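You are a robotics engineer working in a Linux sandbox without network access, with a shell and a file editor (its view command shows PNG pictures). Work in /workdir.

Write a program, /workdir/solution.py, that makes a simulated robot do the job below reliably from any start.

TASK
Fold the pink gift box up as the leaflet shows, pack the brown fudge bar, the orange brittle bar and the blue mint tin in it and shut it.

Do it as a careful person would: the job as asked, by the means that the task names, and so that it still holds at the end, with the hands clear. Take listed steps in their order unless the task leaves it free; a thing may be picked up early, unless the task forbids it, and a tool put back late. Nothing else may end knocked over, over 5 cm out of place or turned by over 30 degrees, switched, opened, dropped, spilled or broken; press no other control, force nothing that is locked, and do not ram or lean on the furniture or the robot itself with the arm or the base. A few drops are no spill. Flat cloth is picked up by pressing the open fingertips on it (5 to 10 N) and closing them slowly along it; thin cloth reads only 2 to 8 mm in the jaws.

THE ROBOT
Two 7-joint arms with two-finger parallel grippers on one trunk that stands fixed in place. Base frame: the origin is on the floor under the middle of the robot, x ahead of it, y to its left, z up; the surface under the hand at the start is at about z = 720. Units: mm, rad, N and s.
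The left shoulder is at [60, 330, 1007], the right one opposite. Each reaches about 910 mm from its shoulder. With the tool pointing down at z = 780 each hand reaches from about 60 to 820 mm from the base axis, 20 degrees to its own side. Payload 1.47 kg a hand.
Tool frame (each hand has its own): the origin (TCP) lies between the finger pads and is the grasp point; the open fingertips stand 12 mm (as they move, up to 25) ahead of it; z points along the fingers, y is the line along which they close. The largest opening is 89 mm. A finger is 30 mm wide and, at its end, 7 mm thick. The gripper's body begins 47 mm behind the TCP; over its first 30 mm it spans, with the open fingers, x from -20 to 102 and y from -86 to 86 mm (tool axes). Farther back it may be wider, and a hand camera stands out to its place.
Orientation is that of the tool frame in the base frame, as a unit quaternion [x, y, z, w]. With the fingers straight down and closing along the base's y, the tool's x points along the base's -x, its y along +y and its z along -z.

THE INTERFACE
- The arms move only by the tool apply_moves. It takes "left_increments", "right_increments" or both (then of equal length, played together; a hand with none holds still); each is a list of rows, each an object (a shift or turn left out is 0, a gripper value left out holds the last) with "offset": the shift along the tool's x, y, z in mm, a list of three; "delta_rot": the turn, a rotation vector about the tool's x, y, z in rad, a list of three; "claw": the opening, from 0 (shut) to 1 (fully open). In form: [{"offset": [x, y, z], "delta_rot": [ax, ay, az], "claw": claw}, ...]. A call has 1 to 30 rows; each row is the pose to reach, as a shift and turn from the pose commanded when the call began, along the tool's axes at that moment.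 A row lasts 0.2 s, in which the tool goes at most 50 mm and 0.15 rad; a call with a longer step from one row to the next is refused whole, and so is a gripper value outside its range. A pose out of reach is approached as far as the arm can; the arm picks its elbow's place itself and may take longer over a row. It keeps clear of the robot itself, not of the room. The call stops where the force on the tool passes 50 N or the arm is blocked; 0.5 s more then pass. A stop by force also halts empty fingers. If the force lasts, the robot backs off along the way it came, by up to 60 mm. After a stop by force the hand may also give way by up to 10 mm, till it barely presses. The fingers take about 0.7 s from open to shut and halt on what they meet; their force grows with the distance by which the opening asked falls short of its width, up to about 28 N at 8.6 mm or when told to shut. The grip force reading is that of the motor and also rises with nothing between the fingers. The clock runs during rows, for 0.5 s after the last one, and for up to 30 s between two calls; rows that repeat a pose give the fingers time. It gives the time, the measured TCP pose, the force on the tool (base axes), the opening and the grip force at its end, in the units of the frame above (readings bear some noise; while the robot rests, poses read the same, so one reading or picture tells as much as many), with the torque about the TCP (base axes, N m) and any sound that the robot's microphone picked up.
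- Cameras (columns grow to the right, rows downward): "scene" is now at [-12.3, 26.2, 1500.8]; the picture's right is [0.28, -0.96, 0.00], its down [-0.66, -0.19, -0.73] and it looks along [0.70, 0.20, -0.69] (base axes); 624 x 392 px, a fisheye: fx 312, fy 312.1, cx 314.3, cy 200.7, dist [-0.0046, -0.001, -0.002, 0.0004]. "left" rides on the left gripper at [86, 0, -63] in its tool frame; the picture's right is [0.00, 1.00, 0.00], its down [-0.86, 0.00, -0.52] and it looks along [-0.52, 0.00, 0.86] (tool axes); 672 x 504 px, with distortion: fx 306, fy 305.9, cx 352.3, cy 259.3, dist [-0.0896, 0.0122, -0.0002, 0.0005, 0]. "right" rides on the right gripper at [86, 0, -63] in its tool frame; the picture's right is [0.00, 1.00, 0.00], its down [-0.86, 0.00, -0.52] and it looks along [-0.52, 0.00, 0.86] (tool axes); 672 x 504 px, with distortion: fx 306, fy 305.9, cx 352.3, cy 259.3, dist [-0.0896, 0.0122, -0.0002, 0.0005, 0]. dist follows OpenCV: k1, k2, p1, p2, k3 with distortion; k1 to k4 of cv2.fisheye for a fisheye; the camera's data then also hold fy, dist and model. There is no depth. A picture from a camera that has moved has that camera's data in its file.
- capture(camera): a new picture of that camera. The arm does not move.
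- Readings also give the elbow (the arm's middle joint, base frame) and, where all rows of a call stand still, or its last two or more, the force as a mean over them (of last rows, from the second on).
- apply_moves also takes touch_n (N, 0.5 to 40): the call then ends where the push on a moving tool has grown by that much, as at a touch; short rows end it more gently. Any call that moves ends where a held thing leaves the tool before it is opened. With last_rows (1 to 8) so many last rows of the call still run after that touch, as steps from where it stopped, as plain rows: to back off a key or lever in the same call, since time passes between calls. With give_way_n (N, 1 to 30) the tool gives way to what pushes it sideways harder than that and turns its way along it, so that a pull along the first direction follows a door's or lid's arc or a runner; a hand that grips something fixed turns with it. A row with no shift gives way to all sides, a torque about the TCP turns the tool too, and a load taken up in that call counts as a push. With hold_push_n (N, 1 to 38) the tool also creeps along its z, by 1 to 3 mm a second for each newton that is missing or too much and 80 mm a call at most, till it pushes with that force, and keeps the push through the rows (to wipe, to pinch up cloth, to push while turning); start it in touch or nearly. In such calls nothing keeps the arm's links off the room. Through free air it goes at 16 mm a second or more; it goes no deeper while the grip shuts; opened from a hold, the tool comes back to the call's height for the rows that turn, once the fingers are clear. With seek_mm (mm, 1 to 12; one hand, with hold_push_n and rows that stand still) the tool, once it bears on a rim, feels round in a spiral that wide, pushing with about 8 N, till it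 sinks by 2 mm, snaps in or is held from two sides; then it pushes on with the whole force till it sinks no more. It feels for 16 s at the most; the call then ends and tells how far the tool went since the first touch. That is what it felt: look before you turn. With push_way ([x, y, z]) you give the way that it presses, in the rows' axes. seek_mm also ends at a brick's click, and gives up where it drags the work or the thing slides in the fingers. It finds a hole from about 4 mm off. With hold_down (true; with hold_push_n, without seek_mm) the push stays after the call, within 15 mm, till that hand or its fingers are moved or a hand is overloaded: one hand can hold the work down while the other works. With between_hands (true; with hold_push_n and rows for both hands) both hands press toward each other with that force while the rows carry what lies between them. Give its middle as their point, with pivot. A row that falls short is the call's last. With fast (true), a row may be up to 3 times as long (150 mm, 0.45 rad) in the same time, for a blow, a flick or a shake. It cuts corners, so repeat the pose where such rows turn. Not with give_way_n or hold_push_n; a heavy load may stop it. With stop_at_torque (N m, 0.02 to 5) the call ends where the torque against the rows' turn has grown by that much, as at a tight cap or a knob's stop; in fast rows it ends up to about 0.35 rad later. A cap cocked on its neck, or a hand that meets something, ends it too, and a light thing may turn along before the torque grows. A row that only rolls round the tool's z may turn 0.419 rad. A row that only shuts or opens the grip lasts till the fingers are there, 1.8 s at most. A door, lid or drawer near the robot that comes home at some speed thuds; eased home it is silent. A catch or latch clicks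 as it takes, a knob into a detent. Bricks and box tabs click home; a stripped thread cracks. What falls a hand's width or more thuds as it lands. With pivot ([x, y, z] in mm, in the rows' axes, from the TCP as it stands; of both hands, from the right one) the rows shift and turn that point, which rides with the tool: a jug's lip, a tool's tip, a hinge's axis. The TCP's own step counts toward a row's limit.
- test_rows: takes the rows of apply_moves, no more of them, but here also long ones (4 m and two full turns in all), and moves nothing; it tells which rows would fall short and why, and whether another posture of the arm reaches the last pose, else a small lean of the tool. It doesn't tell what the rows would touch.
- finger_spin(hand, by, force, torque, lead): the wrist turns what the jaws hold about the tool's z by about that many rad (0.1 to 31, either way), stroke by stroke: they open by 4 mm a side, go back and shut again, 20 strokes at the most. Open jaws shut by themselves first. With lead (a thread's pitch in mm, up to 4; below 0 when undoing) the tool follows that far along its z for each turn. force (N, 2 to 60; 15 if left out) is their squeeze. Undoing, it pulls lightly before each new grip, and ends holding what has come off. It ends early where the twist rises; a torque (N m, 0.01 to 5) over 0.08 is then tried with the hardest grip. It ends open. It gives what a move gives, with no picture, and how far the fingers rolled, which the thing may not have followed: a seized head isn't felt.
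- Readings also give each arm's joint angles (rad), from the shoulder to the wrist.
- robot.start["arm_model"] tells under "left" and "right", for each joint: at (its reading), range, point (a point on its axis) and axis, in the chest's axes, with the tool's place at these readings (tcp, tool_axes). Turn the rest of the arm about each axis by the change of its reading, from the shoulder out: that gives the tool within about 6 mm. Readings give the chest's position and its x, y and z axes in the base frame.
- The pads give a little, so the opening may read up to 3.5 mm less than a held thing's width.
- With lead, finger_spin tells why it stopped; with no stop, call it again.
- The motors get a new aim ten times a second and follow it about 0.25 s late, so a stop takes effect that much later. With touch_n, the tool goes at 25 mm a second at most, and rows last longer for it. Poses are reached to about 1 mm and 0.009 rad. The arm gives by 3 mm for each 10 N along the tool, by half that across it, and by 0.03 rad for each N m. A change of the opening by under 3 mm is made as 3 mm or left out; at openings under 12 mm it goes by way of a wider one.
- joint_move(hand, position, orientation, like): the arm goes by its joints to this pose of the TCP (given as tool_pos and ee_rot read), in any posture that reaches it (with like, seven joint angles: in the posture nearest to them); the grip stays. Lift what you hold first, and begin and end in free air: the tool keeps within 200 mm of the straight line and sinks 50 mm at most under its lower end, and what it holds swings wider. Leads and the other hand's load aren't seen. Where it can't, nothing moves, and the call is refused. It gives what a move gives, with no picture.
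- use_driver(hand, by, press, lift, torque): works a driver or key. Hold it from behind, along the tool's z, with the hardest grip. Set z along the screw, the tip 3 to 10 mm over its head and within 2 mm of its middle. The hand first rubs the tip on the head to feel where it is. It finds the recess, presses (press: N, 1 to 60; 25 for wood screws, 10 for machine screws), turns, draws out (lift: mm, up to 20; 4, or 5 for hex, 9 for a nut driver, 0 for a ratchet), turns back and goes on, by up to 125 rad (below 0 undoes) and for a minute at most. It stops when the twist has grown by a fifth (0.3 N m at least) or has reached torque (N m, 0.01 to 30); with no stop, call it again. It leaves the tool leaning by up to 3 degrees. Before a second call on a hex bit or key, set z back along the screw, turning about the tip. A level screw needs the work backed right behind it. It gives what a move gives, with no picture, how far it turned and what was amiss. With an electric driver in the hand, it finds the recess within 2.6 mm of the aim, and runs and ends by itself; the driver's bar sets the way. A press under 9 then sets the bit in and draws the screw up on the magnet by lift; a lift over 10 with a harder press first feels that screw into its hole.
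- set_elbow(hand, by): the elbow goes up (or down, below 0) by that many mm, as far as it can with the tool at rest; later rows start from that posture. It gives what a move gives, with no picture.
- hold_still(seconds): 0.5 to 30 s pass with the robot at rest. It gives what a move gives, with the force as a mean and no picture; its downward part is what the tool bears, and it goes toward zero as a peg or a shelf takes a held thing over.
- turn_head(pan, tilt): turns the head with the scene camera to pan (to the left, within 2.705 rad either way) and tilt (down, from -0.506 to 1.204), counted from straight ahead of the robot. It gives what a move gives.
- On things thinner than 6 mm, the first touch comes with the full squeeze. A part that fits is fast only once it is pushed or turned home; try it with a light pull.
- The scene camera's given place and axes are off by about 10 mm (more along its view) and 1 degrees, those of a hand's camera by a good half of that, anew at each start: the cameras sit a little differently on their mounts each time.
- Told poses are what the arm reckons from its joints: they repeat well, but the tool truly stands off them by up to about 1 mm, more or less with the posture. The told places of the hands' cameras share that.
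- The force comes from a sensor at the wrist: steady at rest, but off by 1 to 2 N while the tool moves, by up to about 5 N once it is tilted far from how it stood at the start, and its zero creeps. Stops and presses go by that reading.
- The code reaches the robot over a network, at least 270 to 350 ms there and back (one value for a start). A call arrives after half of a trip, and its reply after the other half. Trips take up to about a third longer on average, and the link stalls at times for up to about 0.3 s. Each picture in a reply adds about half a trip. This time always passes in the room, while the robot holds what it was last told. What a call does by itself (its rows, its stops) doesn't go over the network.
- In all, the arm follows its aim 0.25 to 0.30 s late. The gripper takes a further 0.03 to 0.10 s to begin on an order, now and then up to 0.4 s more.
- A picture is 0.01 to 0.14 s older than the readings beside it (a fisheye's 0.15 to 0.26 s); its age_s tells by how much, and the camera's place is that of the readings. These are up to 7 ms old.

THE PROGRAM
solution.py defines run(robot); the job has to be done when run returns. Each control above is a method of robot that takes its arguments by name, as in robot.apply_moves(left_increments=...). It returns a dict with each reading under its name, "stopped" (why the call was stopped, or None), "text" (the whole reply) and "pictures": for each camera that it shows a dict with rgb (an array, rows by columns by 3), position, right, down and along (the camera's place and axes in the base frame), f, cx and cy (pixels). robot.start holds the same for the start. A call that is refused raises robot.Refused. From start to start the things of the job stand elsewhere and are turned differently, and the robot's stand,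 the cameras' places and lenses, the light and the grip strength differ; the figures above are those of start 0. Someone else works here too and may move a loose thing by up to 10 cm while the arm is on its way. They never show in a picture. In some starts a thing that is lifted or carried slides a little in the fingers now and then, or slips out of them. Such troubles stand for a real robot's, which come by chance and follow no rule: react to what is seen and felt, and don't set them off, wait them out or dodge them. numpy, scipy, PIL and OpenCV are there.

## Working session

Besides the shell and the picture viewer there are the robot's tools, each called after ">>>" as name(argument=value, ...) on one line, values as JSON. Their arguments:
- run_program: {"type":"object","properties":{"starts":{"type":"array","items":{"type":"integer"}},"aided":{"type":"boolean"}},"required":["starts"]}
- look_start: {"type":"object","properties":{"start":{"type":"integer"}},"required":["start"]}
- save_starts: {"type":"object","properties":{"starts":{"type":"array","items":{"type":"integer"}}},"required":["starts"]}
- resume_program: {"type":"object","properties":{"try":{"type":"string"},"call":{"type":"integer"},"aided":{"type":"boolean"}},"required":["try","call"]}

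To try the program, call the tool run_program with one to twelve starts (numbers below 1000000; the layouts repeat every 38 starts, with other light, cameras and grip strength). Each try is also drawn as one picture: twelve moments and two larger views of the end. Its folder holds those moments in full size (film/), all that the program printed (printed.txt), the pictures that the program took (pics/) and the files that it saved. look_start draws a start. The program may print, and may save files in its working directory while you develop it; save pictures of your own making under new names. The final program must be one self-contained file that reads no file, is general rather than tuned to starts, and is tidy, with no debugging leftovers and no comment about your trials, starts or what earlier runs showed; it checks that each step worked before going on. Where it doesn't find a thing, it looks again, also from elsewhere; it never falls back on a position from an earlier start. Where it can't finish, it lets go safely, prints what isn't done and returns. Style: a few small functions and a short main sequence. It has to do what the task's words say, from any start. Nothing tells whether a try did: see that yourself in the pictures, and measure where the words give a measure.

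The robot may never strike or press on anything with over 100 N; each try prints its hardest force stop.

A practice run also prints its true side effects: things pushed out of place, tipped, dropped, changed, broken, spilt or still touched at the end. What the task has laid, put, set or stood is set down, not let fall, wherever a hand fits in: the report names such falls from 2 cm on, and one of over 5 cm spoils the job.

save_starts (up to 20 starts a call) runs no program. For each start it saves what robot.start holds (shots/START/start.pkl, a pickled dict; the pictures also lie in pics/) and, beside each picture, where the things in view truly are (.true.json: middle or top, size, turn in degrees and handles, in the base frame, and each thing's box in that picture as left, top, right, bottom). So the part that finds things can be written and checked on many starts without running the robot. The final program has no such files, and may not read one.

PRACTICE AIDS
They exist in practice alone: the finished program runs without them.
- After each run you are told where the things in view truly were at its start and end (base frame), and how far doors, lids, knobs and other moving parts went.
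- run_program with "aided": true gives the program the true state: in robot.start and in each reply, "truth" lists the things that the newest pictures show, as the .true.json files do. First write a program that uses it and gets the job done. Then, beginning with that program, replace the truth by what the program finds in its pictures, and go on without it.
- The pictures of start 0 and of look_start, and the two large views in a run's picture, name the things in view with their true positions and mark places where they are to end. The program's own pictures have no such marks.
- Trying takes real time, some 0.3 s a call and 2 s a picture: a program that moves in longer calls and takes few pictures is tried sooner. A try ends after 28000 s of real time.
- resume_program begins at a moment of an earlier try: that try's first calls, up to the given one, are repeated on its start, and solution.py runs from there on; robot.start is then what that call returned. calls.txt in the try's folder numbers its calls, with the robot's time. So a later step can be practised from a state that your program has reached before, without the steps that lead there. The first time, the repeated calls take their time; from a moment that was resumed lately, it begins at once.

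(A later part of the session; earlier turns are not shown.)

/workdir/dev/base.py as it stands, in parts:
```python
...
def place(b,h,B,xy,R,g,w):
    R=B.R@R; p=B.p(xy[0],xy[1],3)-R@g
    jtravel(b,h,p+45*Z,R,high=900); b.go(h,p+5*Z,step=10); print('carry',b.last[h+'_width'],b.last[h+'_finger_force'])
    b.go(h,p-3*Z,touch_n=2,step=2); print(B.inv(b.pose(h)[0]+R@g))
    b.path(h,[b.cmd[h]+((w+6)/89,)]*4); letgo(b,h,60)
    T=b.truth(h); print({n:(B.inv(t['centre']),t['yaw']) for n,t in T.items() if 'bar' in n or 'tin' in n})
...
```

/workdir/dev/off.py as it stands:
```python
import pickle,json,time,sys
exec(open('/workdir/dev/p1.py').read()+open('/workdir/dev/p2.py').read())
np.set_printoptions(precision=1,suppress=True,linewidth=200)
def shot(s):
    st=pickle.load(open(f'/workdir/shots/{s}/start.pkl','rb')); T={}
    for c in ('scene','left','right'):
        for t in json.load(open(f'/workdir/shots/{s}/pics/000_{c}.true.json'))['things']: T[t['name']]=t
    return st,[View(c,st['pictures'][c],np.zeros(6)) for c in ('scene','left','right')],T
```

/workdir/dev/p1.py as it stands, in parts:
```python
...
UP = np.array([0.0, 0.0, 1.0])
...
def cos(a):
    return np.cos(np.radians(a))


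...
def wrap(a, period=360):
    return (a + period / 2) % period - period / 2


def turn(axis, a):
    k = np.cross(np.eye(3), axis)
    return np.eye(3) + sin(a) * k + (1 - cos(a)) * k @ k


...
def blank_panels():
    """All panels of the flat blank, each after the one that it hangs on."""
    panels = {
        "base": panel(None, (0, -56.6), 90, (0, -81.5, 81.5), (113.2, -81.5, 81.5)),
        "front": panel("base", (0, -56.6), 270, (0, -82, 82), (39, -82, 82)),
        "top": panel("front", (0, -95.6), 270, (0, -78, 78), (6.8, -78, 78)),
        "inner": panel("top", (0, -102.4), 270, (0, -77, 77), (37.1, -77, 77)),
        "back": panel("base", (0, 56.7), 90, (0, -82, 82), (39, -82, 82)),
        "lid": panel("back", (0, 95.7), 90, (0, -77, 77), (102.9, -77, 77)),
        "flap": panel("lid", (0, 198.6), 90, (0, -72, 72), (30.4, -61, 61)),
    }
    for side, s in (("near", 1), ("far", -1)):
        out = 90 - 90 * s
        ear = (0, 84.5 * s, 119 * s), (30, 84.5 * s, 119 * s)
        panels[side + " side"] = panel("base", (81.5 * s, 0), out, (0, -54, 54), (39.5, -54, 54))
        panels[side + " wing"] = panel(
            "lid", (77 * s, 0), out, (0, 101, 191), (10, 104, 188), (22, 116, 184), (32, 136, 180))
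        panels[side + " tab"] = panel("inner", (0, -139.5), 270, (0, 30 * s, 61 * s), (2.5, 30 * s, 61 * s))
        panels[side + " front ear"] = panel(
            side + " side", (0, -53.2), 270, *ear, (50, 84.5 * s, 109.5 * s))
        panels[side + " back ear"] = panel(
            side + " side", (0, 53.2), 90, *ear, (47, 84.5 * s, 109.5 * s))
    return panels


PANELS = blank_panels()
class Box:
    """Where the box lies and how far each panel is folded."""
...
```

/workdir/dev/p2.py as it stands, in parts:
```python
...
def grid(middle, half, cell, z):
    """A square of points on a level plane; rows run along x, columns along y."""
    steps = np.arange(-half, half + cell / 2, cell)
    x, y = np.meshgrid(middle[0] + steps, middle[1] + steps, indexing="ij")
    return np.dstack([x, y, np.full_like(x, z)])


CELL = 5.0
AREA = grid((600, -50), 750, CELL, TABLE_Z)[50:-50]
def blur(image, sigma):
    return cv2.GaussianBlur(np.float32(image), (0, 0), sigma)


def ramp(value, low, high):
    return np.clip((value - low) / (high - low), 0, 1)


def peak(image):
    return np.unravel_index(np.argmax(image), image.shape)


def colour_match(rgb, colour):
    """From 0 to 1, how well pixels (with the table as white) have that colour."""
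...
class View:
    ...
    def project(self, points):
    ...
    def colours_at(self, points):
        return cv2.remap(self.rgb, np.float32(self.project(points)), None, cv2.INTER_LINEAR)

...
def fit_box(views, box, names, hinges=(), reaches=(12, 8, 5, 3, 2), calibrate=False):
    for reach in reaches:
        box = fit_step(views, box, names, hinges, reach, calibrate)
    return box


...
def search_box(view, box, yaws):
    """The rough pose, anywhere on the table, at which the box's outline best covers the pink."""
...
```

View /workdir/pics/m.png

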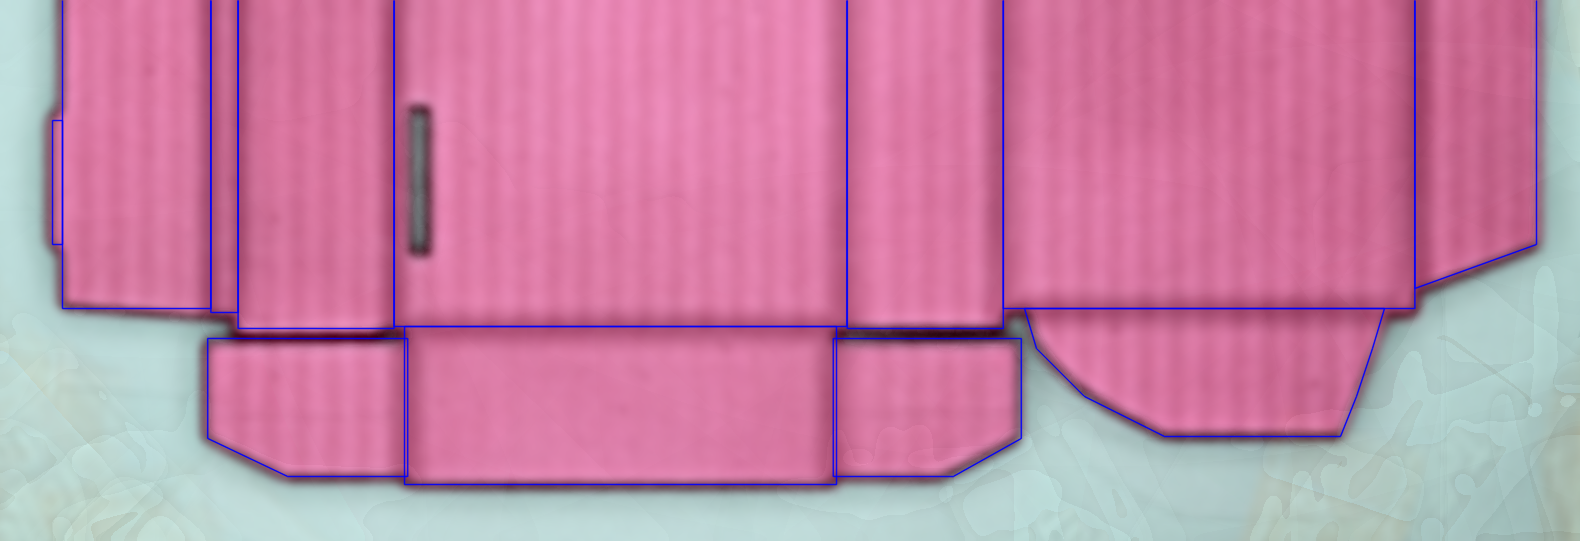

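```bash
cd /workdir; python3 - <<'EOF'
s=open('dev/p1.py').read()
s=s.replace("(0, -78, 78), (6.8, -78, 78)","(0, -79.5, 79.5), (6.8, -79.5, 79.5)").replace("(0, -77, 77), (37.1, -77, 77)","(0, -79, 79), (37.2, -76.5, 76.5)")
s=s.replace("(0, -77, 77), (102.9, -77, 77)","(0, -78.5, 78.5), (102.9, -78.5, 78.5)")
s=s.replace("(0, 101, 191), (10, 104, 188), (22, 116, 184), (32, 136, 180)","(0, 102, 191.5), (10, 105, 188), (22, 117, 183.6), (31.7, 136.5, 180)")
s=s.replace("(47, 84.5 * s","(45.8, 84.5 * s").replace("(30, 84.5","(29, 84.5").replace("84.5","85")
open('dev/p1.py','w').write(s)
EOF
cat >> dev/p2.py <<'EOF'

# ---------------------------------------------------------------- finding the table and the sweets

TABLE_WIDTH = 780
SWEET_HEIGHT = 16
SWEETS = {
    "fudge bar": dict(colour="brown", length=85, width=38),
    "brittle bar": dict(colour="orange", length=85, width=38),
    "mint tin": dict(colour="blue", length=52, width=52),
}


def match_outline(image, outline, yaws, prior=1.0):
    """The score, cell and yaw at which an outline (complex numbers, in cells) lies best on the image's edges."""
    dx, dy = np.gradient(np.atleast_3d(image), axis=(0, 1))
    edges = ((dx + 1j * dy) ** 2).mean(2)
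    edges = np.complex64(edges / (np.abs(edges) + 0.025**2))
    half = int(np.abs(outline).max()) + 2
    best = []
    for yaw in yaws:
        line = outline * np.exp(1j * np.radians(yaw)) + (half + 0.5) * (1 + 1j)
        way = 1j * np.diff(line)
        pattern = np.zeros((2 * half + 1,) * 2, np.complex64)
        np.add.at(pattern, (np.int32(line.real[1:]), np.int32(line.imag[1:])), way.conj() / way / len(way))
        score = fftconvolve(edges, pattern[::-1, ::-1], "same").real * prior
        best.append((score.max(), peak(score), yaw))
    return max(best)


def polyline(*corners):
    return np.concatenate([np.linspace(a, b, int(abs(b - a)), endpoint=False) for a, b in zip(corners, corners[1:])])


class Table:
    """The table top, found by its near left corner, and the cloth that lies on it."""

    def __init__(self, view):
        rgb = view.colours_at(AREA)
        spread = rgb.max(2) - rgb.min(2)
        plain = (rgb.min(2) > 0.55) & (spread < 0.1) | (colour_match(rgb, "pink") > 0.5) & (rgb.min(2) > 0.5)
        plain = cv2.morphologyEx(np.uint8(plain), cv2.MORPH_OPEN, np.ones((5, 5)))
        corner = polyline(600 / CELL, 0, -600j / CELL) - (300 - 300j) / CELL
        _, _, yaw = match_outline(blur(plain, 2.5), corner, range(-60, 61, 4))
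        self.score, cell, self.yaw = match_outline(blur(plain, 1.0) / 5, corner, np.arange(yaw - 4, yaw + 4.1))
        self.corner = AREA[cell] + turn(UP, self.yaw) @ [-300, 300, 0]
        teal = (rgb[..., 1] > 1.6 * rgb[..., 0] + 0.05) & (rgb[..., 2] < 1.25 * rgb[..., 1]) & (self.room(AREA) > 0)
        self.cloth = AREA[cv2.medianBlur(np.uint8(teal), 5) > 0][::3]

    def to_table(self, points):
        return (points - self.corner) @ turn(UP, self.yaw)

    def to_wall(self, points):
        return TABLE_WIDTH + self.to_table(points)[..., 1]

    def room(self, points):
        """How far the points lie inside the table's edges."""
        local = self.to_table(points)
        return np.minimum(np.minimum(local[..., 0], -local[..., 1]), self.to_wall(points))


def spot_sweet(views, name, table):
    """How well the best blob on the table has the sweet's colour and size, and where it lies."""
    spots = []
    for view in views:
        match = colour_match(view.colours_at(AREA + SWEET_HEIGHT / 2 * UP), SWEETS[name]["colour"])
        match *= table.room(AREA) > 10
        score = blur(match, 16 / CELL) - blur(match, 50 / CELL)
        spots.append(cv2.dilate(score, np.ones((3, 3))))
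    score = np.mean(spots, 0) + np.max(spots, 0)
    return score.max() / 2, AREA[peak(score)]


def fit_sweet(view, name, near):
    """The score, middle and yaw of the sweet's top face, close to a rough place."""
    length, width = SWEETS[name]["length"], SWEETS[name]["width"]
    points = grid(near, 80, 1.0, near[2] + SWEET_HEIGHT)
    if length == width:
        outline, yaws = width / 2 * np.exp(1j * np.linspace(0, 2 * np.pi, 160)), [0]
    else:
        c = (length + 1j * width - 2 - 2j) / 2
        outline, yaws = polyline(c, -c.conjugate(), -c, c.conjugate(), c), range(0, 180, 3)
    prior = ramp(np.linalg.norm((points - near)[..., :2], axis=2), 70, 12)
    score, cell, yaw = match_outline(blur(view.colours_at(points), 0.8), outline, yaws, prior)
    return score, points[cell] - SWEET_HEIGHT * UP, yaw

EOF
cat > dev/tv2.py <<'EOF'
exec(open('/workdir/dev/off.py').read())
acc=[];ims=[];out={}
for s in range(38):
    st,V,T=shot(s)
    b=search_box(V[0],Box(500,0,0),range(0,360,4))
    b=fit_box(V,b,PANELS,reaches=(30,30,20,12,8,5,3,2,2),calibrate=True); t0=time.time()
    tb=Table(V[0]); t1=time.time(); line='%d tab %.2f %s %d wall %.0f|'%(s,tb.score,tb.corner[:2].round(),tb.yaw,-tb.to_wall(np.array([500,0,720]))/cos(tb.yaw))
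    g=grid((400,-400),500,2.,0)@turn(UP,tb.yaw).T+tb.corner; acc.append(V[0].colours_at(g))
    for n,k in zip(SWEETS,('brown fudge bar','orange brittle bar','blue mint tin')):
        sc,p=spot_sweet(V,n,tb); c=np.array(T[k]['centre']) if k in T else p*np.nan
        v=min(V[1:],key=lambda v:np.linalg.norm(v.project(c)-[350,200]) if k in T else 0); f,q,y=fit_sweet(v,n,p)
        line+=' %.2f %3.0f (%.2f %2.0f %3.0f)'%(sc,np.linalg.norm((p-c)[:2]),f,np.linalg.norm((q-c)[:2]),wrap(y-T[k]['yaw'],180) if 'bar' in k and k in T else 0)
    print(line); out[s]=(tb.__dict__,T)
print(t1-t0,time.time()-t1); pickle.dump(out,open('/workdir/dev/layouts.pkl','wb'))
im=np.hstack([np.median(acc,0)[::-1,::-1],np.percentile(acc,12,axis=0)[::-1,::-1]]); im=np.uint8(np.clip(im*190,0,255))[:,:,::-1].copy()
for k in range(0,1001,50): im[k%501,::4]=(0,255,0); im[::4,k]=(0,255,0)
cv2.imwrite('/workdir/pics/m.png',im)
EOF
python3 dev/tv2.py
```

```text
0 tab 0.80 [210. 303.] 5 wall -455| 0.36  16 (0.81  1   0) 0.42  15 (0.79  4   0) 0.63  13 (0.79 13   0)
1 tab 0.62 [348. 285.] -6 wall -516| 0.31  17 (0.63  4  -1) 0.40  20 (0.82  4   1) 0.63  15 (0.80 10   0)
2 tab 0.66 [230. 310.] -1 wall -475| 0.39  11 (0.49  6   0) 0.33  22 (0.67  5  -1) 0.63  10 (0.75  6   0)
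3 tab 0.74 [225. 324.] 3 wall -443| 0.35 729 (0.28 720   4) 0.41  23 (0.48 13  -1) 0.62  16 (0.85 11   0)
4 tab 0.81 [245. 235.] 1 wall -541| 0.47  12 (0.81  4   0) 0.44  28 (0.67  7   0) 0.63   8 (0.76  6   0)
5 tab 0.60 [185. 302.] 6 wall -449| 0.37  25 (0.76 14   1) 0.38  32 (0.66 12   2) 0.62  25 (0.72 18   0)
6 tab 0.81 [210. 318.] 4 wall -443| 0.48  21 (0.48  7   1) 0.35  21 (0.65  6   0) 0.46   9 (0.65 14   0)
7 tab 0.58 [310. 324.] 2 wall -449| 0.33  31 (0.70  9  -1) 0.40  17 (0.74  6   0) 0.63  14 (0.83  6   0)
8 tab 0.67 [290. 318.] 4 wall -449| 0.54   9 (0.45  9   1) 0.37  18 (0.70  3   1) 0.61   6 (0.79  8   0)
9 tab 0.61 [270. 328.] 4 wall -437| 0.47  20 (0.74  3   1) 0.34  22 (0.72  3   0) 0.62   5 (0.81  4   0)
10 tab 0.67 [326. 275.] -2 wall -511| 0.44   7 (0.79  1  -2) 0.18  39 (0.45  2  -2) 0.62   4 (0.81  1   0)
11 tab 0.64 [256. 361.] 7 wall -395| 0.35  26 (0.70 11  -1) 0.38  10 (0.70  7  -1) 0.62  15 (0.66  8   0)
12 tab 0.71 [256. 230.] -3 wall -564| 0.37 757 (0.02 726 -89) 0.41  23 (0.74 19   0) 0.44  24 (0.40 25   0)
13 tab 0.76 [260. 292.] 6 wall -467| 0.37  17 (0.74  5   2) 0.37   3 (0.83  5   1) 0.61  13 (0.73 10   0)
14 tab 0.75 [221. 296.] 7 wall -455| 0.41  25 (0.77  5  -1) 0.28  14 (0.75  4  -1) 0.63   9 (0.81  5   0)
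15 tab 0.44 [298. 250.] -6 wall -556| 0.30  10 (0.58  9   0) 0.31  26 (0.71  8   1) 0.63  21 (0.83 15   0)
16 tab 0.72 [290. 270.] 1 wall -507| 0.35  29 (0.62  2   0) 0.32  21 (0.61  1   0) 0.59   2 (0.78  3   0)
17 tab 0.39 [245. 263.] 4 wall -501| 0.07 771 (0.24 771 -56) 0.45  16 (0.78  2   2) 0.64  12 (0.75 12   0)
18 tab 0.75 [304. 224.] -7 wall -586| 0.38  13 (0.77  5   0) 0.42   9 (0.72  4  -1) 0.62  21 (0.69 12   0)
19 tab 0.58 [210. 322.] 6 wall -432| 0.43  27 (0.66  9   0) 0.40  24 (0.65  8   0) 0.40  10 (0.22 12   0)
20 tab 0.81 [260. 300.] -1 wall -484| 0.34  31 (0.46  5   0) 0.44  23 (0.73  5   1) 0.60   8 (0.90  4   0)
21 tab 0.78 [200. 295.] -1 wall -490| 0.39  23 (0.71 11   1) 0.38  13 (0.75 10   1) 0.63  13 (0.84 12   0)
22 tab 0.41 [390. 325.] -13 wall -501| 0.42  19 (0.81  7   0) 0.35  29 (0.69  8   0) 0.63  15 (0.78 11   0)
23 tab 0.82 [245. 285.] 0 wall -495| 0.34 702 (0.27 695 -44) 0.08 841 (0.27 836  49) 0.59  12 (0.86  7   0)
24 tab 0.69 [187. 280.] 41 wall -482| 0.42  32 (0.66 10  -1) 0.45  14 (0.60  7  -2) 0.62  14 (0.80 13   0)
25 tab 0.76 [196. 256.] 7 wall -492| 0.37   0 (0.80  3   0) 0.42   6 (0.87  4  -1) 0.57  10 (0.81  4   0)
26 tab 0.76 [250. 230.] 1 wall -546| 0.40  15 (0.78  6   0) 0.38  27 (0.63  4  -1) 0.61   9 (0.76  4   0)
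27 tab 0.71 [303. 250.] -6 wall -555| 0.39  23 (0.64  6  -1) 0.24  34 (0.64  8   0) 0.62  11 (0.83 12   0)
28 tab 0.78 [231. 280.] -3 wall -515| 0.33 871 (0.27 859  82) 0.35  17 (0.80  5   1) 0.61  13 (0.86 11   0)
29 tab 0.67 [317. 275.] -5 wall -524| 0.50   5 (0.80  1   0) 0.19  16 (0.70  2   1) 0.60   7 (0.76  4   0)
30 tab 0.59 [285. 319.] 3 wall -451| 0.28  17 (0.69  5   0) 0.12  31 (0.53  3  -1) 0.53  12 (0.15 12   0)
31 tab 0.81 [265. 285.] 0 wall -495| 0.48   1 (0.45  4  -2) 0.20  34 (0.58 10  -1) 0.61  12 (0.66  8   0)
32 tab 0.47 [260. 255.] -1 wall -529| 0.30  30 (0.50  8  -1) 0.40   3 (0.84 11   0) 0.63  21 (0.82 22   0)
33 tab 0.45 [314. 109.] -7 wall -699| 0.54  16 (0.83  1   0) 0.17  27 (0.44  3  -1) 0.61   1 (0.86  2   0)
34 tab 0.63 [270. 319.] 3 wall -450| 0.35  22 (0.70  3   1) 0.39  14 (0.84  1   0) 0.57   7 (0.74  6   0)
35 tab 0.70 [205. 314.] 3 wall -452| 0.29  20 (0.65  4   0) 0.21  31 (0.57  4   1) 0.61   6 (0.75  3   0)
36 tab 0.75 [185. 342.] 6 wall -409| 0.36 752 (0.25 736  20) 0.30  22 (0.68  1  -1) 0.63   5 (0.88  2   0)
37 tab 0.75 [210. 309.] 2 wall -461| 0.40  13 (0.35  2  -2) 0.42  13 (0.57  3   1) 0.64  13 (0.78  9   0)
0.11072039604187012 0.17005443572998047
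```

View /workdir/pics/m.png

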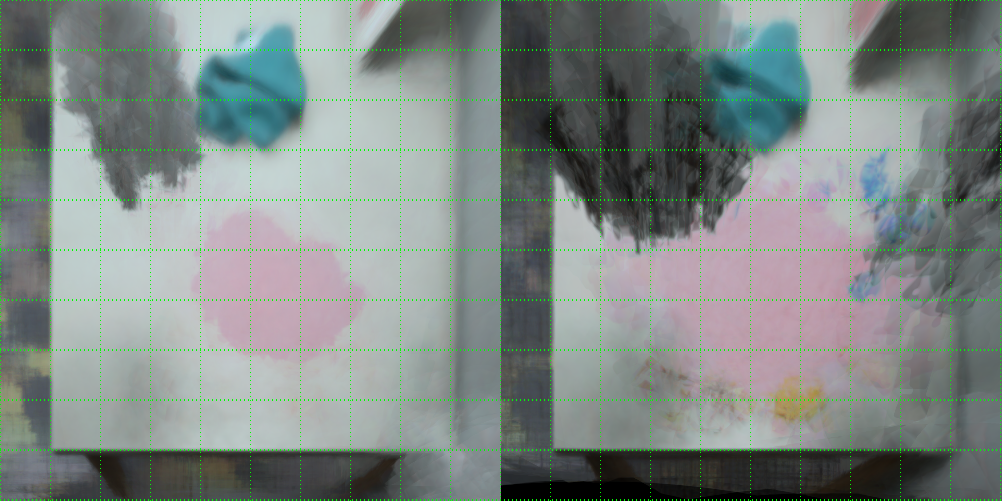

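```bash
cd /workdir
grep -h -o "stopped in row[^[]*" runs/*/printed.txt | sed 's/[0-9.]\+/N/g' | sort | uniq -c | sort -rn | cut -c1-330; grep -h -i "short by\|refus" runs/*/printed.txt | cut -c1-300 | head -5
```

```text
      6 stopped in row N (left hand): the force on the tool changed by as much as was asked; the commanded pose now lies on the row's line, as far along as the tool got 
      3 stopped in row N (right hand): the force on the tool passed its limit at N N (the readings are from after the stop); the commanded pose is now the measured one 
      3 stopped in row N (right hand): the arm was blocked (forearm on something outside); the commanded pose is now the measured one 
      3 stopped in row N (left hand): the held thing left the tool; the commanded pose is now the measured one 
      2 stopped in row N (right hand): the force on the tool passed its limit at N N (the readings are from after the stop) (hand on the other arm); the commanded pose is now the measured one 
      1 stopped in row N (right hand): the force on the tool changed by as much as was asked; the commanded pose now lies on the row's line, as far along as the tool got 
      1 stopped in row N (left hand): the force on the tool passed its limit at N N (the readings are from after the stop); the commanded pose is now the measured one 
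      1 stopped in row N (left hand): the arm was blocked (arm near the other arm); the commanded pose is now the measured one 
left hand out of reach, approached as far as the arm can: row 2 (row 2: joint 7 at its end (1 is at the shoulder); short by 31.0 mm and 0.017 rad)
None ['right hand out of reach, approached as far as the arm can: row 5 (row 5: joint 7 at its end (1 is at the shoulder); short by 37.0 mm and 0.0 rad)']
None ['right hand out of reach, approached as far as the arm can: row 1 (row 1: joint 7 at its end (1 is at the shoulder); short by 22.0 mm and 0.087 rad)']
None ['right hand out of reach, approached as far as the arm can: row 1 (row 1: joint 7 at its end (1 is at the shoulder); short by 36.0 mm and 0.105 rad)']
None ['right hand out of reach, approached as far as the arm can: row 1 (row 1: joint 7 at its end (1 is at the shoulder); short by 24.0 mm and 0.105 rad)']
```

```bash
cd /workdir && ls dev && wc -l dev/*.py && cat dev/p1.py
```

```text
base.py
cam.py
film.py
fp.py
layouts.pkl
mont.py
o.py
off.py
p1.py
p2.py
stats.py
t1.py
t_shut.py
tv1.py
tv2.py
  273 dev/base.py
   35 dev/cam.py
    7 dev/film.py
   12 dev/fp.py
   12 dev/mont.py
   11 dev/o.py
    8 dev/off.py
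  140 dev/p1.py
  289 dev/p2.py
   21 dev/stats.py
   43 dev/t1.py
   43 dev/t_shut.py
   28 dev/tv1.py
   17 dev/tv2.py
  939 total
"""Fold the gift box from its flat blank, pack the sweets in it and shut it.

Lengths are in mm and angles in degrees. Box axes: origin under the middle of the base,
y toward the lid, x toward the side nearest the robot, z up.
"""
import cv2
import numpy as np
from scipy.ndimage import map_coordinates
from scipy.signal import fftconvolve
from scipy.spatial.transform import Rotation

TABLE_Z = 720.0
CARD = 3.0
UP = np.array([0.0, 0.0, 1.0])


class Failed(Exception):
    """A step did not work."""


# ---------------------------------------------------------------- geometry

def sin(a):
    return np.sin(np.radians(a))


def cos(a):
    return np.cos(np.radians(a))


def unit(v):
    return v / np.linalg.norm(v, axis=-1, keepdims=True)


def heading(a):
    return np.array([cos(a), sin(a), 0.0])


def azimuth(v):
    return np.degrees(np.arctan2(v[1], v[0]))


def wrap(a, period=360):
    return (a + period / 2) % period - period / 2


def turn(axis, a):
    k = np.cross(np.eye(3), axis)
    return np.eye(3) + sin(a) * k + (1 - cos(a)) * k @ k


# ---------------------------------------------------------------- the box

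def panel(parent, hinge, out, *rows):
    """A panel from rows of (distance from its hinge, from, to), the last two across the panel."""
    hinge = np.array([*hinge, CARD / 2])
    along = heading(out)
    across = np.abs(heading(out + 90))
    corners = np.array([hinge + d * along + w * across for d, *ends in rows for w in ends])
    corners = corners[np.argsort(azimuth((corners - corners.mean(0)).T))]
    normals = unit(np.cross(np.roll(corners, -1, 0) - corners, UP))
    return dict(parent=parent, hinge=hinge, out=out, length=rows[-1][0], corners=corners, normals=normals)


def blank_panels():
    """All panels of the flat blank, each after the one that it hangs on."""
    panels = {
        "base": panel(None, (0, -56.6), 90, (0, -81.5, 81.5), (113.2, -81.5, 81.5)),
        "front": panel("base", (0, -56.6), 270, (0, -82, 82), (39, -82, 82)),
        "top": panel("front", (0, -95.6), 270, (0, -79.5, 79.5), (6.8, -79.5, 79.5)),
        "inner": panel("top", (0, -102.4), 270, (0, -79, 79), (37.2, -76.5, 76.5)),
        "back": panel("base", (0, 56.7), 90, (0, -82, 82), (39, -82, 82)),
        "lid": panel("back", (0, 95.7), 90, (0, -78.5, 78.5), (102.9, -78.5, 78.5)),
        "flap": panel("lid", (0, 198.6), 90, (0, -72, 72), (30.4, -61, 61)),
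    }
    for side, s in (("near", 1), ("far", -1)):
        out = 90 - 90 * s
        ear = (0, 85 * s, 119 * s), (29, 85 * s, 119 * s)
        panels[side + " side"] = panel("base", (81.5 * s, 0), out, (0, -54, 54), (39.5, -54, 54))
        panels[side + " wing"] = panel(
            "lid", (77 * s, 0), out, (0, 102, 191.5), (10, 105, 188), (22, 117, 183.6), (31.7, 136.5, 180))
        panels[side + " tab"] = panel("inner", (0, -139.5), 270, (0, 30 * s, 61 * s), (2.5, 30 * s, 61 * s))
        panels[side + " front ear"] = panel(
            side + " side", (0, -53.2), 270, *ear, (50, 85 * s, 109.5 * s))
        panels[side + " back ear"] = panel(
            side + " side", (0, 53.2), 90, *ear, (45.8, 85 * s, 109.5 * s))
    return panels


PANELS = blank_panels()


class Box:
    """Where the box lies and how far each panel is folded."""

    def __init__(self, x, y, yaw, angles=()):
        self.origin = np.array([x, y, TABLE_Z])
        self.yaw = yaw
        self.angles = {**dict.fromkeys(PANELS, 0.0), **dict(angles)}
        self.mirror = 1 if cos(yaw) < 0 else -1
        self.axes = turn(UP, yaw) * [self.mirror, 1, 1]

    def changed(self, shift=(0, 0, 0), angles=()):
        return Box(*np.add([*self.origin[:2], self.yaw], shift), {**self.angles, **dict(angles)})

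    def to_base(self, points):
        return self.origin + np.asarray(points, float) @ self.axes.T

    def to_box(self, points):
        return (points - self.origin) @ self.axes

    def placements(self):
        """For each panel, the rotation and shift that take it from the flat blank to the base frame."""
        placed = {None: (self.axes, self.origin)}
        for name, p in PANELS.items():
            rot, shift = placed[p["parent"]]
            fold = turn(heading(p["out"] - 90), self.angles[name]) if self.angles[name] else np.eye(3)
            placed[name] = rot @ fold, shift + rot @ (p["hinge"] - fold @ p["hinge"])
        del placed[None]
        return placed

    def outlines(self):
        return [PANELS[name]["corners"] @ rot.T + shift for name, (rot, shift) in self.placements().items()]

    def faces_seen(self, eye, rays):
        """For each ray the index of the panel whose pink face it meets first, else -1."""
        nearest = np.full(len(rays), np.inf)
        seen = np.full(len(rays), -1)
        for index, (name, (rot, shift)) in enumerate(self.placements().items()):
            p = PANELS[name]
            normals = np.vstack([UP, -UP, p["normals"]])
            room = np.r_[CARD, 0, (p["normals"] * p["corners"]).sum(1)] - normals @ rot.T @ (eye - shift)
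            rate = rays @ rot @ normals.T + 1e-12
            enter = np.where(rate < 0, room / rate, -np.inf)
            leave = np.where(rate > 0, room / rate, np.inf).min(1)
            hit = enter.max(1) < np.minimum(leave, nearest)
            nearest[hit] = enter.max(1)[hit]
            seen[hit] = np.where(enter.argmax(1) < 2, index, -1)[hit]
        return seen
```

```bash
cd /workdir && cat dev/p2.py
```

```text
# ---------------------------------------------------------------- pictures

MOUNT_DOUBT = {"scene": [10, 10, 10, 1, 1, 1], "left": [5, 5, 5, 0.5, 0.5, 0.5], "right": [5, 5, 5, 0.5, 0.5, 0.5]}


def grid(middle, half, cell, z):
    """A square of points on a level plane; rows run along x, columns along y."""
    steps = np.arange(-half, half + cell / 2, cell)
    x, y = np.meshgrid(middle[0] + steps, middle[1] + steps, indexing="ij")
    return np.dstack([x, y, np.full_like(x, z)])


CELL = 5.0
AREA = grid((600, -50), 750, CELL, TABLE_Z)[50:-50]


def blur(image, sigma):
    return cv2.GaussianBlur(np.float32(image), (0, 0), sigma)


def ramp(value, low, high):
    return np.clip((value - low) / (high - low), 0, 1)


def peak(image):
    return np.unravel_index(np.argmax(image), image.shape)


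def colour_match(rgb, colour):
    """From 0 to 1, how well pixels (with the table as white) have that colour."""
    r, g, b = np.moveaxis(rgb, -1, 0)
    warm = (r - b) / (r + b + 0.05)
    if colour == "pink":
        return ramp(np.minimum(r - g, r - g + 3 * (b - g)) / (r + g + 0.1), 0.02, 0.11)
    if colour == "orange":
        return ramp(warm, 0.2, 0.45) * ramp((g - b) / (r + 0.05), 0.12, 0.25)
    if colour == "brown":
        return ramp(warm, 0.04, 0.16) * ramp(g - b, -0.02, 0.005) * ramp(r - b, 0.42, 0.3) * ramp(b, 0.75, 0.5)
    return ramp(-warm, 0.1, 0.35) * ramp((b - g) / (b + g + 0.05), 0.08, 0.16)


class View:
    """One picture, its colours set against the table's, with its camera's place and lens."""

    def __init__(self, camera, picture, mount):
        self.camera, self.picture = camera, picture
        self.set_mount(mount)
        self.rgb = blur(picture["rgb"], 0.7)
        table = self.colours_at(grid((560, -60), 280, 10.0, TABLE_Z)).reshape(-1, 3)
        self.rgb /= np.median(table[table[:, 1] >= 0.6 * np.percentile(table[:, 1], 98)], 0) + 1e-3
        self.pink = colour_match(self.rgb, "pink")

    def set_mount(self, mount):
        """Correct the told place of the camera by a shift and a turn in its own axes."""
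        u, _, v = np.linalg.svd([self.picture[k] for k in ("right", "down", "along")])
        self.mount = mount
        self.eye = self.picture["position"] + mount[:3] @ u @ v
        self.axes = Rotation.from_rotvec(mount[3:], degrees=True).as_matrix() @ u @ v

    def project(self, points):
        p, d = self.picture, self.picture["dist"]
        x, y, z = np.moveaxis((points - self.eye) @ self.axes.T, -1, 0)
        r = np.hypot(x, y) + 1e-9
        if p["model"] == "fisheye":
            t = np.arctan2(r, z)
            k = t / r * (1 + d[0] * t**2 + d[1] * t**4 + d[2] * t**6 + d[3] * t**8)
            x, y = x * k, y * k
        else:
            x, y, r = (v / np.maximum(z, r / 3) for v in (x, y, r))
            k = 1 + d[0] * r**2 + d[1] * r**4 + d[4] * r**6 + 2 * (d[2] * y + d[3] * x)
            x, y = x * k + d[3] * r**2, y * k + d[2] * r**2
        return np.stack([x * p["f"] + p["cx"], y * p["fy"] + p["cy"]], -1)

    def colours_at(self, points):
        return cv2.remap(self.rgb, np.float32(self.project(points)), None, cv2.INTER_LINEAR)

    def pink_at(self, pixels):
        return map_coordinates(self.pink, [pixels[..., 1], pixels[..., 0]], order=1, mode="nearest")


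# ---------------------------------------------------------------- finding the box

def rim_samples():
    """Points along the rims of all panels: the panel's index, the point and the way out of the panel."""
    samples = []
    for index, p in enumerate(PANELS.values()):
        for a, b, normal in zip(p["corners"], np.roll(p["corners"], -1, 0), p["normals"]):
            count = int(np.linalg.norm(b - a) / 4)
            samples += [(index, a + (b - a) * i / count, normal) for i in range(1, count)]
    return [np.array(column) for column in zip(*samples)]


RIMS = rim_samples()


def place_points(box, index, flat):
    rots, shifts = map(np.array, zip(*box.placements().values()))
    return np.einsum("nij,nj->ni", rots[index], flat) + shifts[index]


def pink_borders(view, box, names):
    """Where pink should end in the view: panel index, flat point, pixel, way out in the picture, mm a pixel."""
    chosen = np.array([name in names for name in PANELS])[RIMS[0]]
    index, flat, out = (column[chosen] for column in RIMS)
    rots, shifts = (np.array(column)[index] for column in zip(*box.placements().values()))
    points, out = np.einsum("nij,nj->ni", rots, flat) + shifts, np.einsum("nij,nj->ni", rots, out)
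    face = np.sign(((view.eye - points) * rots[:, :, 2]).sum(1, keepdims=True)) * CARD / 2
    points, flat = points + face * rots[:, :, 2], flat + face * UP
    rays, along = points - view.eye, np.cross(out, rots[:, :, 2])
    size = np.linalg.norm(rays, axis=1) / view.picture["f"]
    aside = unit(np.cross(rays, along)) * size[:, None]
    aside *= np.sign((aside * out).sum(1, keepdims=True))
    pixels = view.project(points)
    way = unit(view.project(points + along) - pixels + 1e-9)[:, ::-1] * [1, -1]
    way *= np.sign((way * (view.project(points + aside) - pixels)).sum(1, keepdims=True))
    inside, outside = np.split(box.faces_seen(view.eye, np.vstack([rays - 2.5 * aside, rays + 2 * aside])), 2)
    shown = (inside == index) & (outside < 0) & ((pixels > 5) & (pixels < np.array(view.pink.shape[::-1]) - 6)).all(1)
    return [column[shown] for column in (index, flat, pixels, way, size)]


def border_offsets(view, pixels, way, reach):
    """How many pixels away pink really ends, and whether it does so within reach."""
    steps = np.arange(-np.ceil(reach.max(initial=0)) - 2, np.ceil(reach.max(initial=0)) + 2.1, 0.5)
    profile = view.pink_at(pixels[:, None] + steps[:, None] * way[:, None])
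    fall = profile[:, :-6] - profile[:, 6:]
    steps = steps[3:-3]
    best = np.argmax(fall * (1 - 0.5 * (steps / reach[:, None]) ** 2), 1)
    height = fall[np.arange(len(best)), best]
    weight = np.maximum(fall - 0.6 * height[:, None], 0) * (np.abs(steps - steps[best, None]) < 2.1) + 1e-9
    return weight @ steps / weight.sum(1), height > 0.35


def fit_step(views, box, names, hinges, reach, calibrate):
    """One robust least-squares step for the box's pose, some hinges and, if asked, the cameras' mounts."""
    own = 3 + len(hinges)
    cameras = sorted({view.camera for view in views}) if calibrate else []
    mounts = np.ravel([next(v.mount for v in views if v.camera == c) for c in cameras])
    doubt = np.r_[np.full(own, 3.0), np.ravel([MOUNT_DOUBT[c] for c in cameras])]
    rows, misses = [np.diag(1 / doubt)], [np.r_[np.zeros(own), -mounts] / doubt]

    def moved(step):
        return box.changed(step[:3], {name: box.angles[name] + d for name, d in zip(hinges, step[3:])})

    nudged = [moved(0.01 * step) for step in np.eye(own)]
    for view in views:
        index, flat, pixels, way, size = pink_borders(view, box, names)
        within = np.maximum(reach / size, 2)
        offset, found = border_offsets(view, pixels, way, within)
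        slope = np.zeros((len(index), len(doubt)))
        for k, other in enumerate(nudged):
            slope[:, k] = ((view.project(place_points(other, index, flat)) - pixels) * way).sum(1) / 0.01
        if calibrate:
            mount, points = view.mount, place_points(box, index, flat)
            for k, step in enumerate(np.eye(6), own + 6 * cameras.index(view.camera)):
                view.set_mount(mount + 0.01 * step)
                slope[:, k] = ((view.project(points) - pixels) * way).sum(1) / 0.01
            view.set_mount(mount)
        weight = found / np.hypot(within, 3 * offset)
        rows.append(slope * weight[:, None])
        misses.append(offset * weight)
    step = np.linalg.lstsq(np.vstack(rows), np.concatenate(misses), rcond=None)[0]
    for view in views if calibrate else []:
        view.set_mount(view.mount + step[own:].reshape(-1, 6)[cameras.index(view.camera)])
    return moved(step)


def fit_box(views, box, names, hinges=(), reaches=(12, 8, 5, 3, 2), calibrate=False):
    for reach in reaches:
        box = fit_step(views, box, names, hinges, reach, calibrate)
    return box


def support(views, box, names):
    """How many of the expected borders of these panels the views show, and how many are expected."""
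    shown = expected = 0
    for view in views:
        _, _, pixels, way, _ = pink_borders(view, box, names)
        shown += np.maximum(view.pink_at(pixels - 2.5 * way) - view.pink_at(pixels + 2 * way), 0).sum()
        expected += len(pixels)
    return shown, expected


def footprint(box, eye=None):
    """The box's outline on the table's grid, round its origin, from above or as seen from eye."""
    mask = np.zeros((121, 121), np.uint8)
    for corners in box.outlines():
        if eye is not None:
            corners = eye + (corners - eye) * (TABLE_Z - eye[2]) / (corners[:, 2:] - eye[2])
        cv2.fillConvexPoly(mask, np.int32(np.round((corners - box.origin)[:, 1::-1] / CELL + 60)), 1)
    return mask


def search_box(view, box, yaws):
    """The rough pose, anywhere on the table, at which the box's outline best covers the pink."""
    pink = colour_match(view.colours_at(AREA), "pink")
    poses = []
    for yaw in yaws:
        mask = footprint(box.changed((0, 0, yaw - box.yaw)), view.eye)
        pattern = 2.0 * mask - cv2.dilate(mask, np.ones((9, 9)))
        score = cv2.filter2D(pink, -1, pattern, borderType=cv2.BORDER_CONSTANT) / mask.sum()
        poses.append((score.max(), *AREA[peak(score)][:2], yaw))
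    return Box(*max(poses)[1:], box.angles)


# ---------------------------------------------------------------- finding the table and the sweets

TABLE_WIDTH = 780
SWEET_HEIGHT = 16
SWEETS = {
    "fudge bar": dict(colour="brown", length=85, width=38),
    "brittle bar": dict(colour="orange", length=85, width=38),
    "mint tin": dict(colour="blue", length=52, width=52),
}


def match_outline(image, outline, yaws, prior=1.0):
    """The score, cell and yaw at which an outline (complex numbers, in cells) lies best on the image's edges."""
    dx, dy = np.gradient(np.atleast_3d(image), axis=(0, 1))
    edges = ((dx + 1j * dy) ** 2).mean(2)
    edges = np.complex64(edges / (np.abs(edges) + 0.025**2))
    half = int(np.abs(outline).max()) + 2
    best = []
    for yaw in yaws:
        line = outline * np.exp(1j * np.radians(yaw)) + (half + 0.5) * (1 + 1j)
        way = 1j * np.diff(line)
        pattern = np.zeros((2 * half + 1,) * 2, np.complex64)
        np.add.at(pattern, (np.int32(line.real[1:]), np.int32(line.imag[1:])), way.conj() / way / len(way))
        score = fftconvolve(edges, pattern[::-1, ::-1], "same").real * prior
        best.append((score.max(), peak(score), yaw))
    return max(best)


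def polyline(*corners):
    return np.concatenate([np.linspace(a, b, int(abs(b - a)), endpoint=False) for a, b in zip(corners, corners[1:])])


class Table:
    """The table top, found by its near left corner, and the cloth that lies on it."""

    def __init__(self, view):
        rgb = view.colours_at(AREA)
        spread = rgb.max(2) - rgb.min(2)
        plain = (rgb.min(2) > 0.55) & (spread < 0.1) | (colour_match(rgb, "pink") > 0.5) & (rgb.min(2) > 0.5)
        plain = cv2.morphologyEx(np.uint8(plain), cv2.MORPH_OPEN, np.ones((5, 5)))
        corner = polyline(600 / CELL, 0, -600j / CELL) - (300 - 300j) / CELL
        _, _, yaw = match_outline(blur(plain, 2.5), corner, range(-60, 61, 4))
        self.score, cell, self.yaw = match_outline(blur(plain, 1.0) / 5, corner, np.arange(yaw - 4, yaw + 4.1))
        self.corner = AREA[cell] + turn(UP, self.yaw) @ [-300, 300, 0]
        teal = (rgb[..., 1] > 1.6 * rgb[..., 0] + 0.05) & (rgb[..., 2] < 1.25 * rgb[..., 1]) & (self.room(AREA) > 0)
        self.cloth = AREA[cv2.medianBlur(np.uint8(teal), 5) > 0][::3]

    def to_table(self, points):
        return (points - self.corner) @ turn(UP, self.yaw)

    def to_wall(self, points):
        return TABLE_WIDTH + self.to_table(points)[..., 1]

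    def room(self, points):
        """How far the points lie inside the table's edges."""
        local = self.to_table(points)
        return np.minimum(np.minimum(local[..., 0], -local[..., 1]), self.to_wall(points))


def spot_sweet(views, name, table):
    """How well the best blob on the table has the sweet's colour and size, and where it lies."""
    spots = []
    for view in views:
        match = colour_match(view.colours_at(AREA + SWEET_HEIGHT / 2 * UP), SWEETS[name]["colour"])
        match *= table.room(AREA) > 10
        score = blur(match, 16 / CELL) - blur(match, 50 / CELL)
        spots.append(cv2.dilate(score, np.ones((3, 3))))
    score = np.mean(spots, 0) + np.max(spots, 0)
    return score.max() / 2, AREA[peak(score)]


def fit_sweet(view, name, near):
    """The score, middle and yaw of the sweet's top face, close to a rough place."""
    length, width = SWEETS[name]["length"], SWEETS[name]["width"]
    points = grid(near, 80, 1.0, near[2] + SWEET_HEIGHT)
    if length == width:
        outline, yaws = width / 2 * np.exp(1j * np.linspace(0, 2 * np.pi, 160)), [0]
    else:
        c = (length + 1j * width - 2 - 2j) / 2
        outline, yaws = polyline(c, -c.conjugate(), -c, c.conjugate(), c), range(0, 180, 3)
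    prior = ramp(np.linalg.norm((points - near)[..., :2], axis=2), 70, 12)
    score, cell, yaw = match_outline(blur(view.colours_at(points), 0.8), outline, yaws, prior)
    return score, points[cell] - SWEET_HEIGHT * UP, yaw
```

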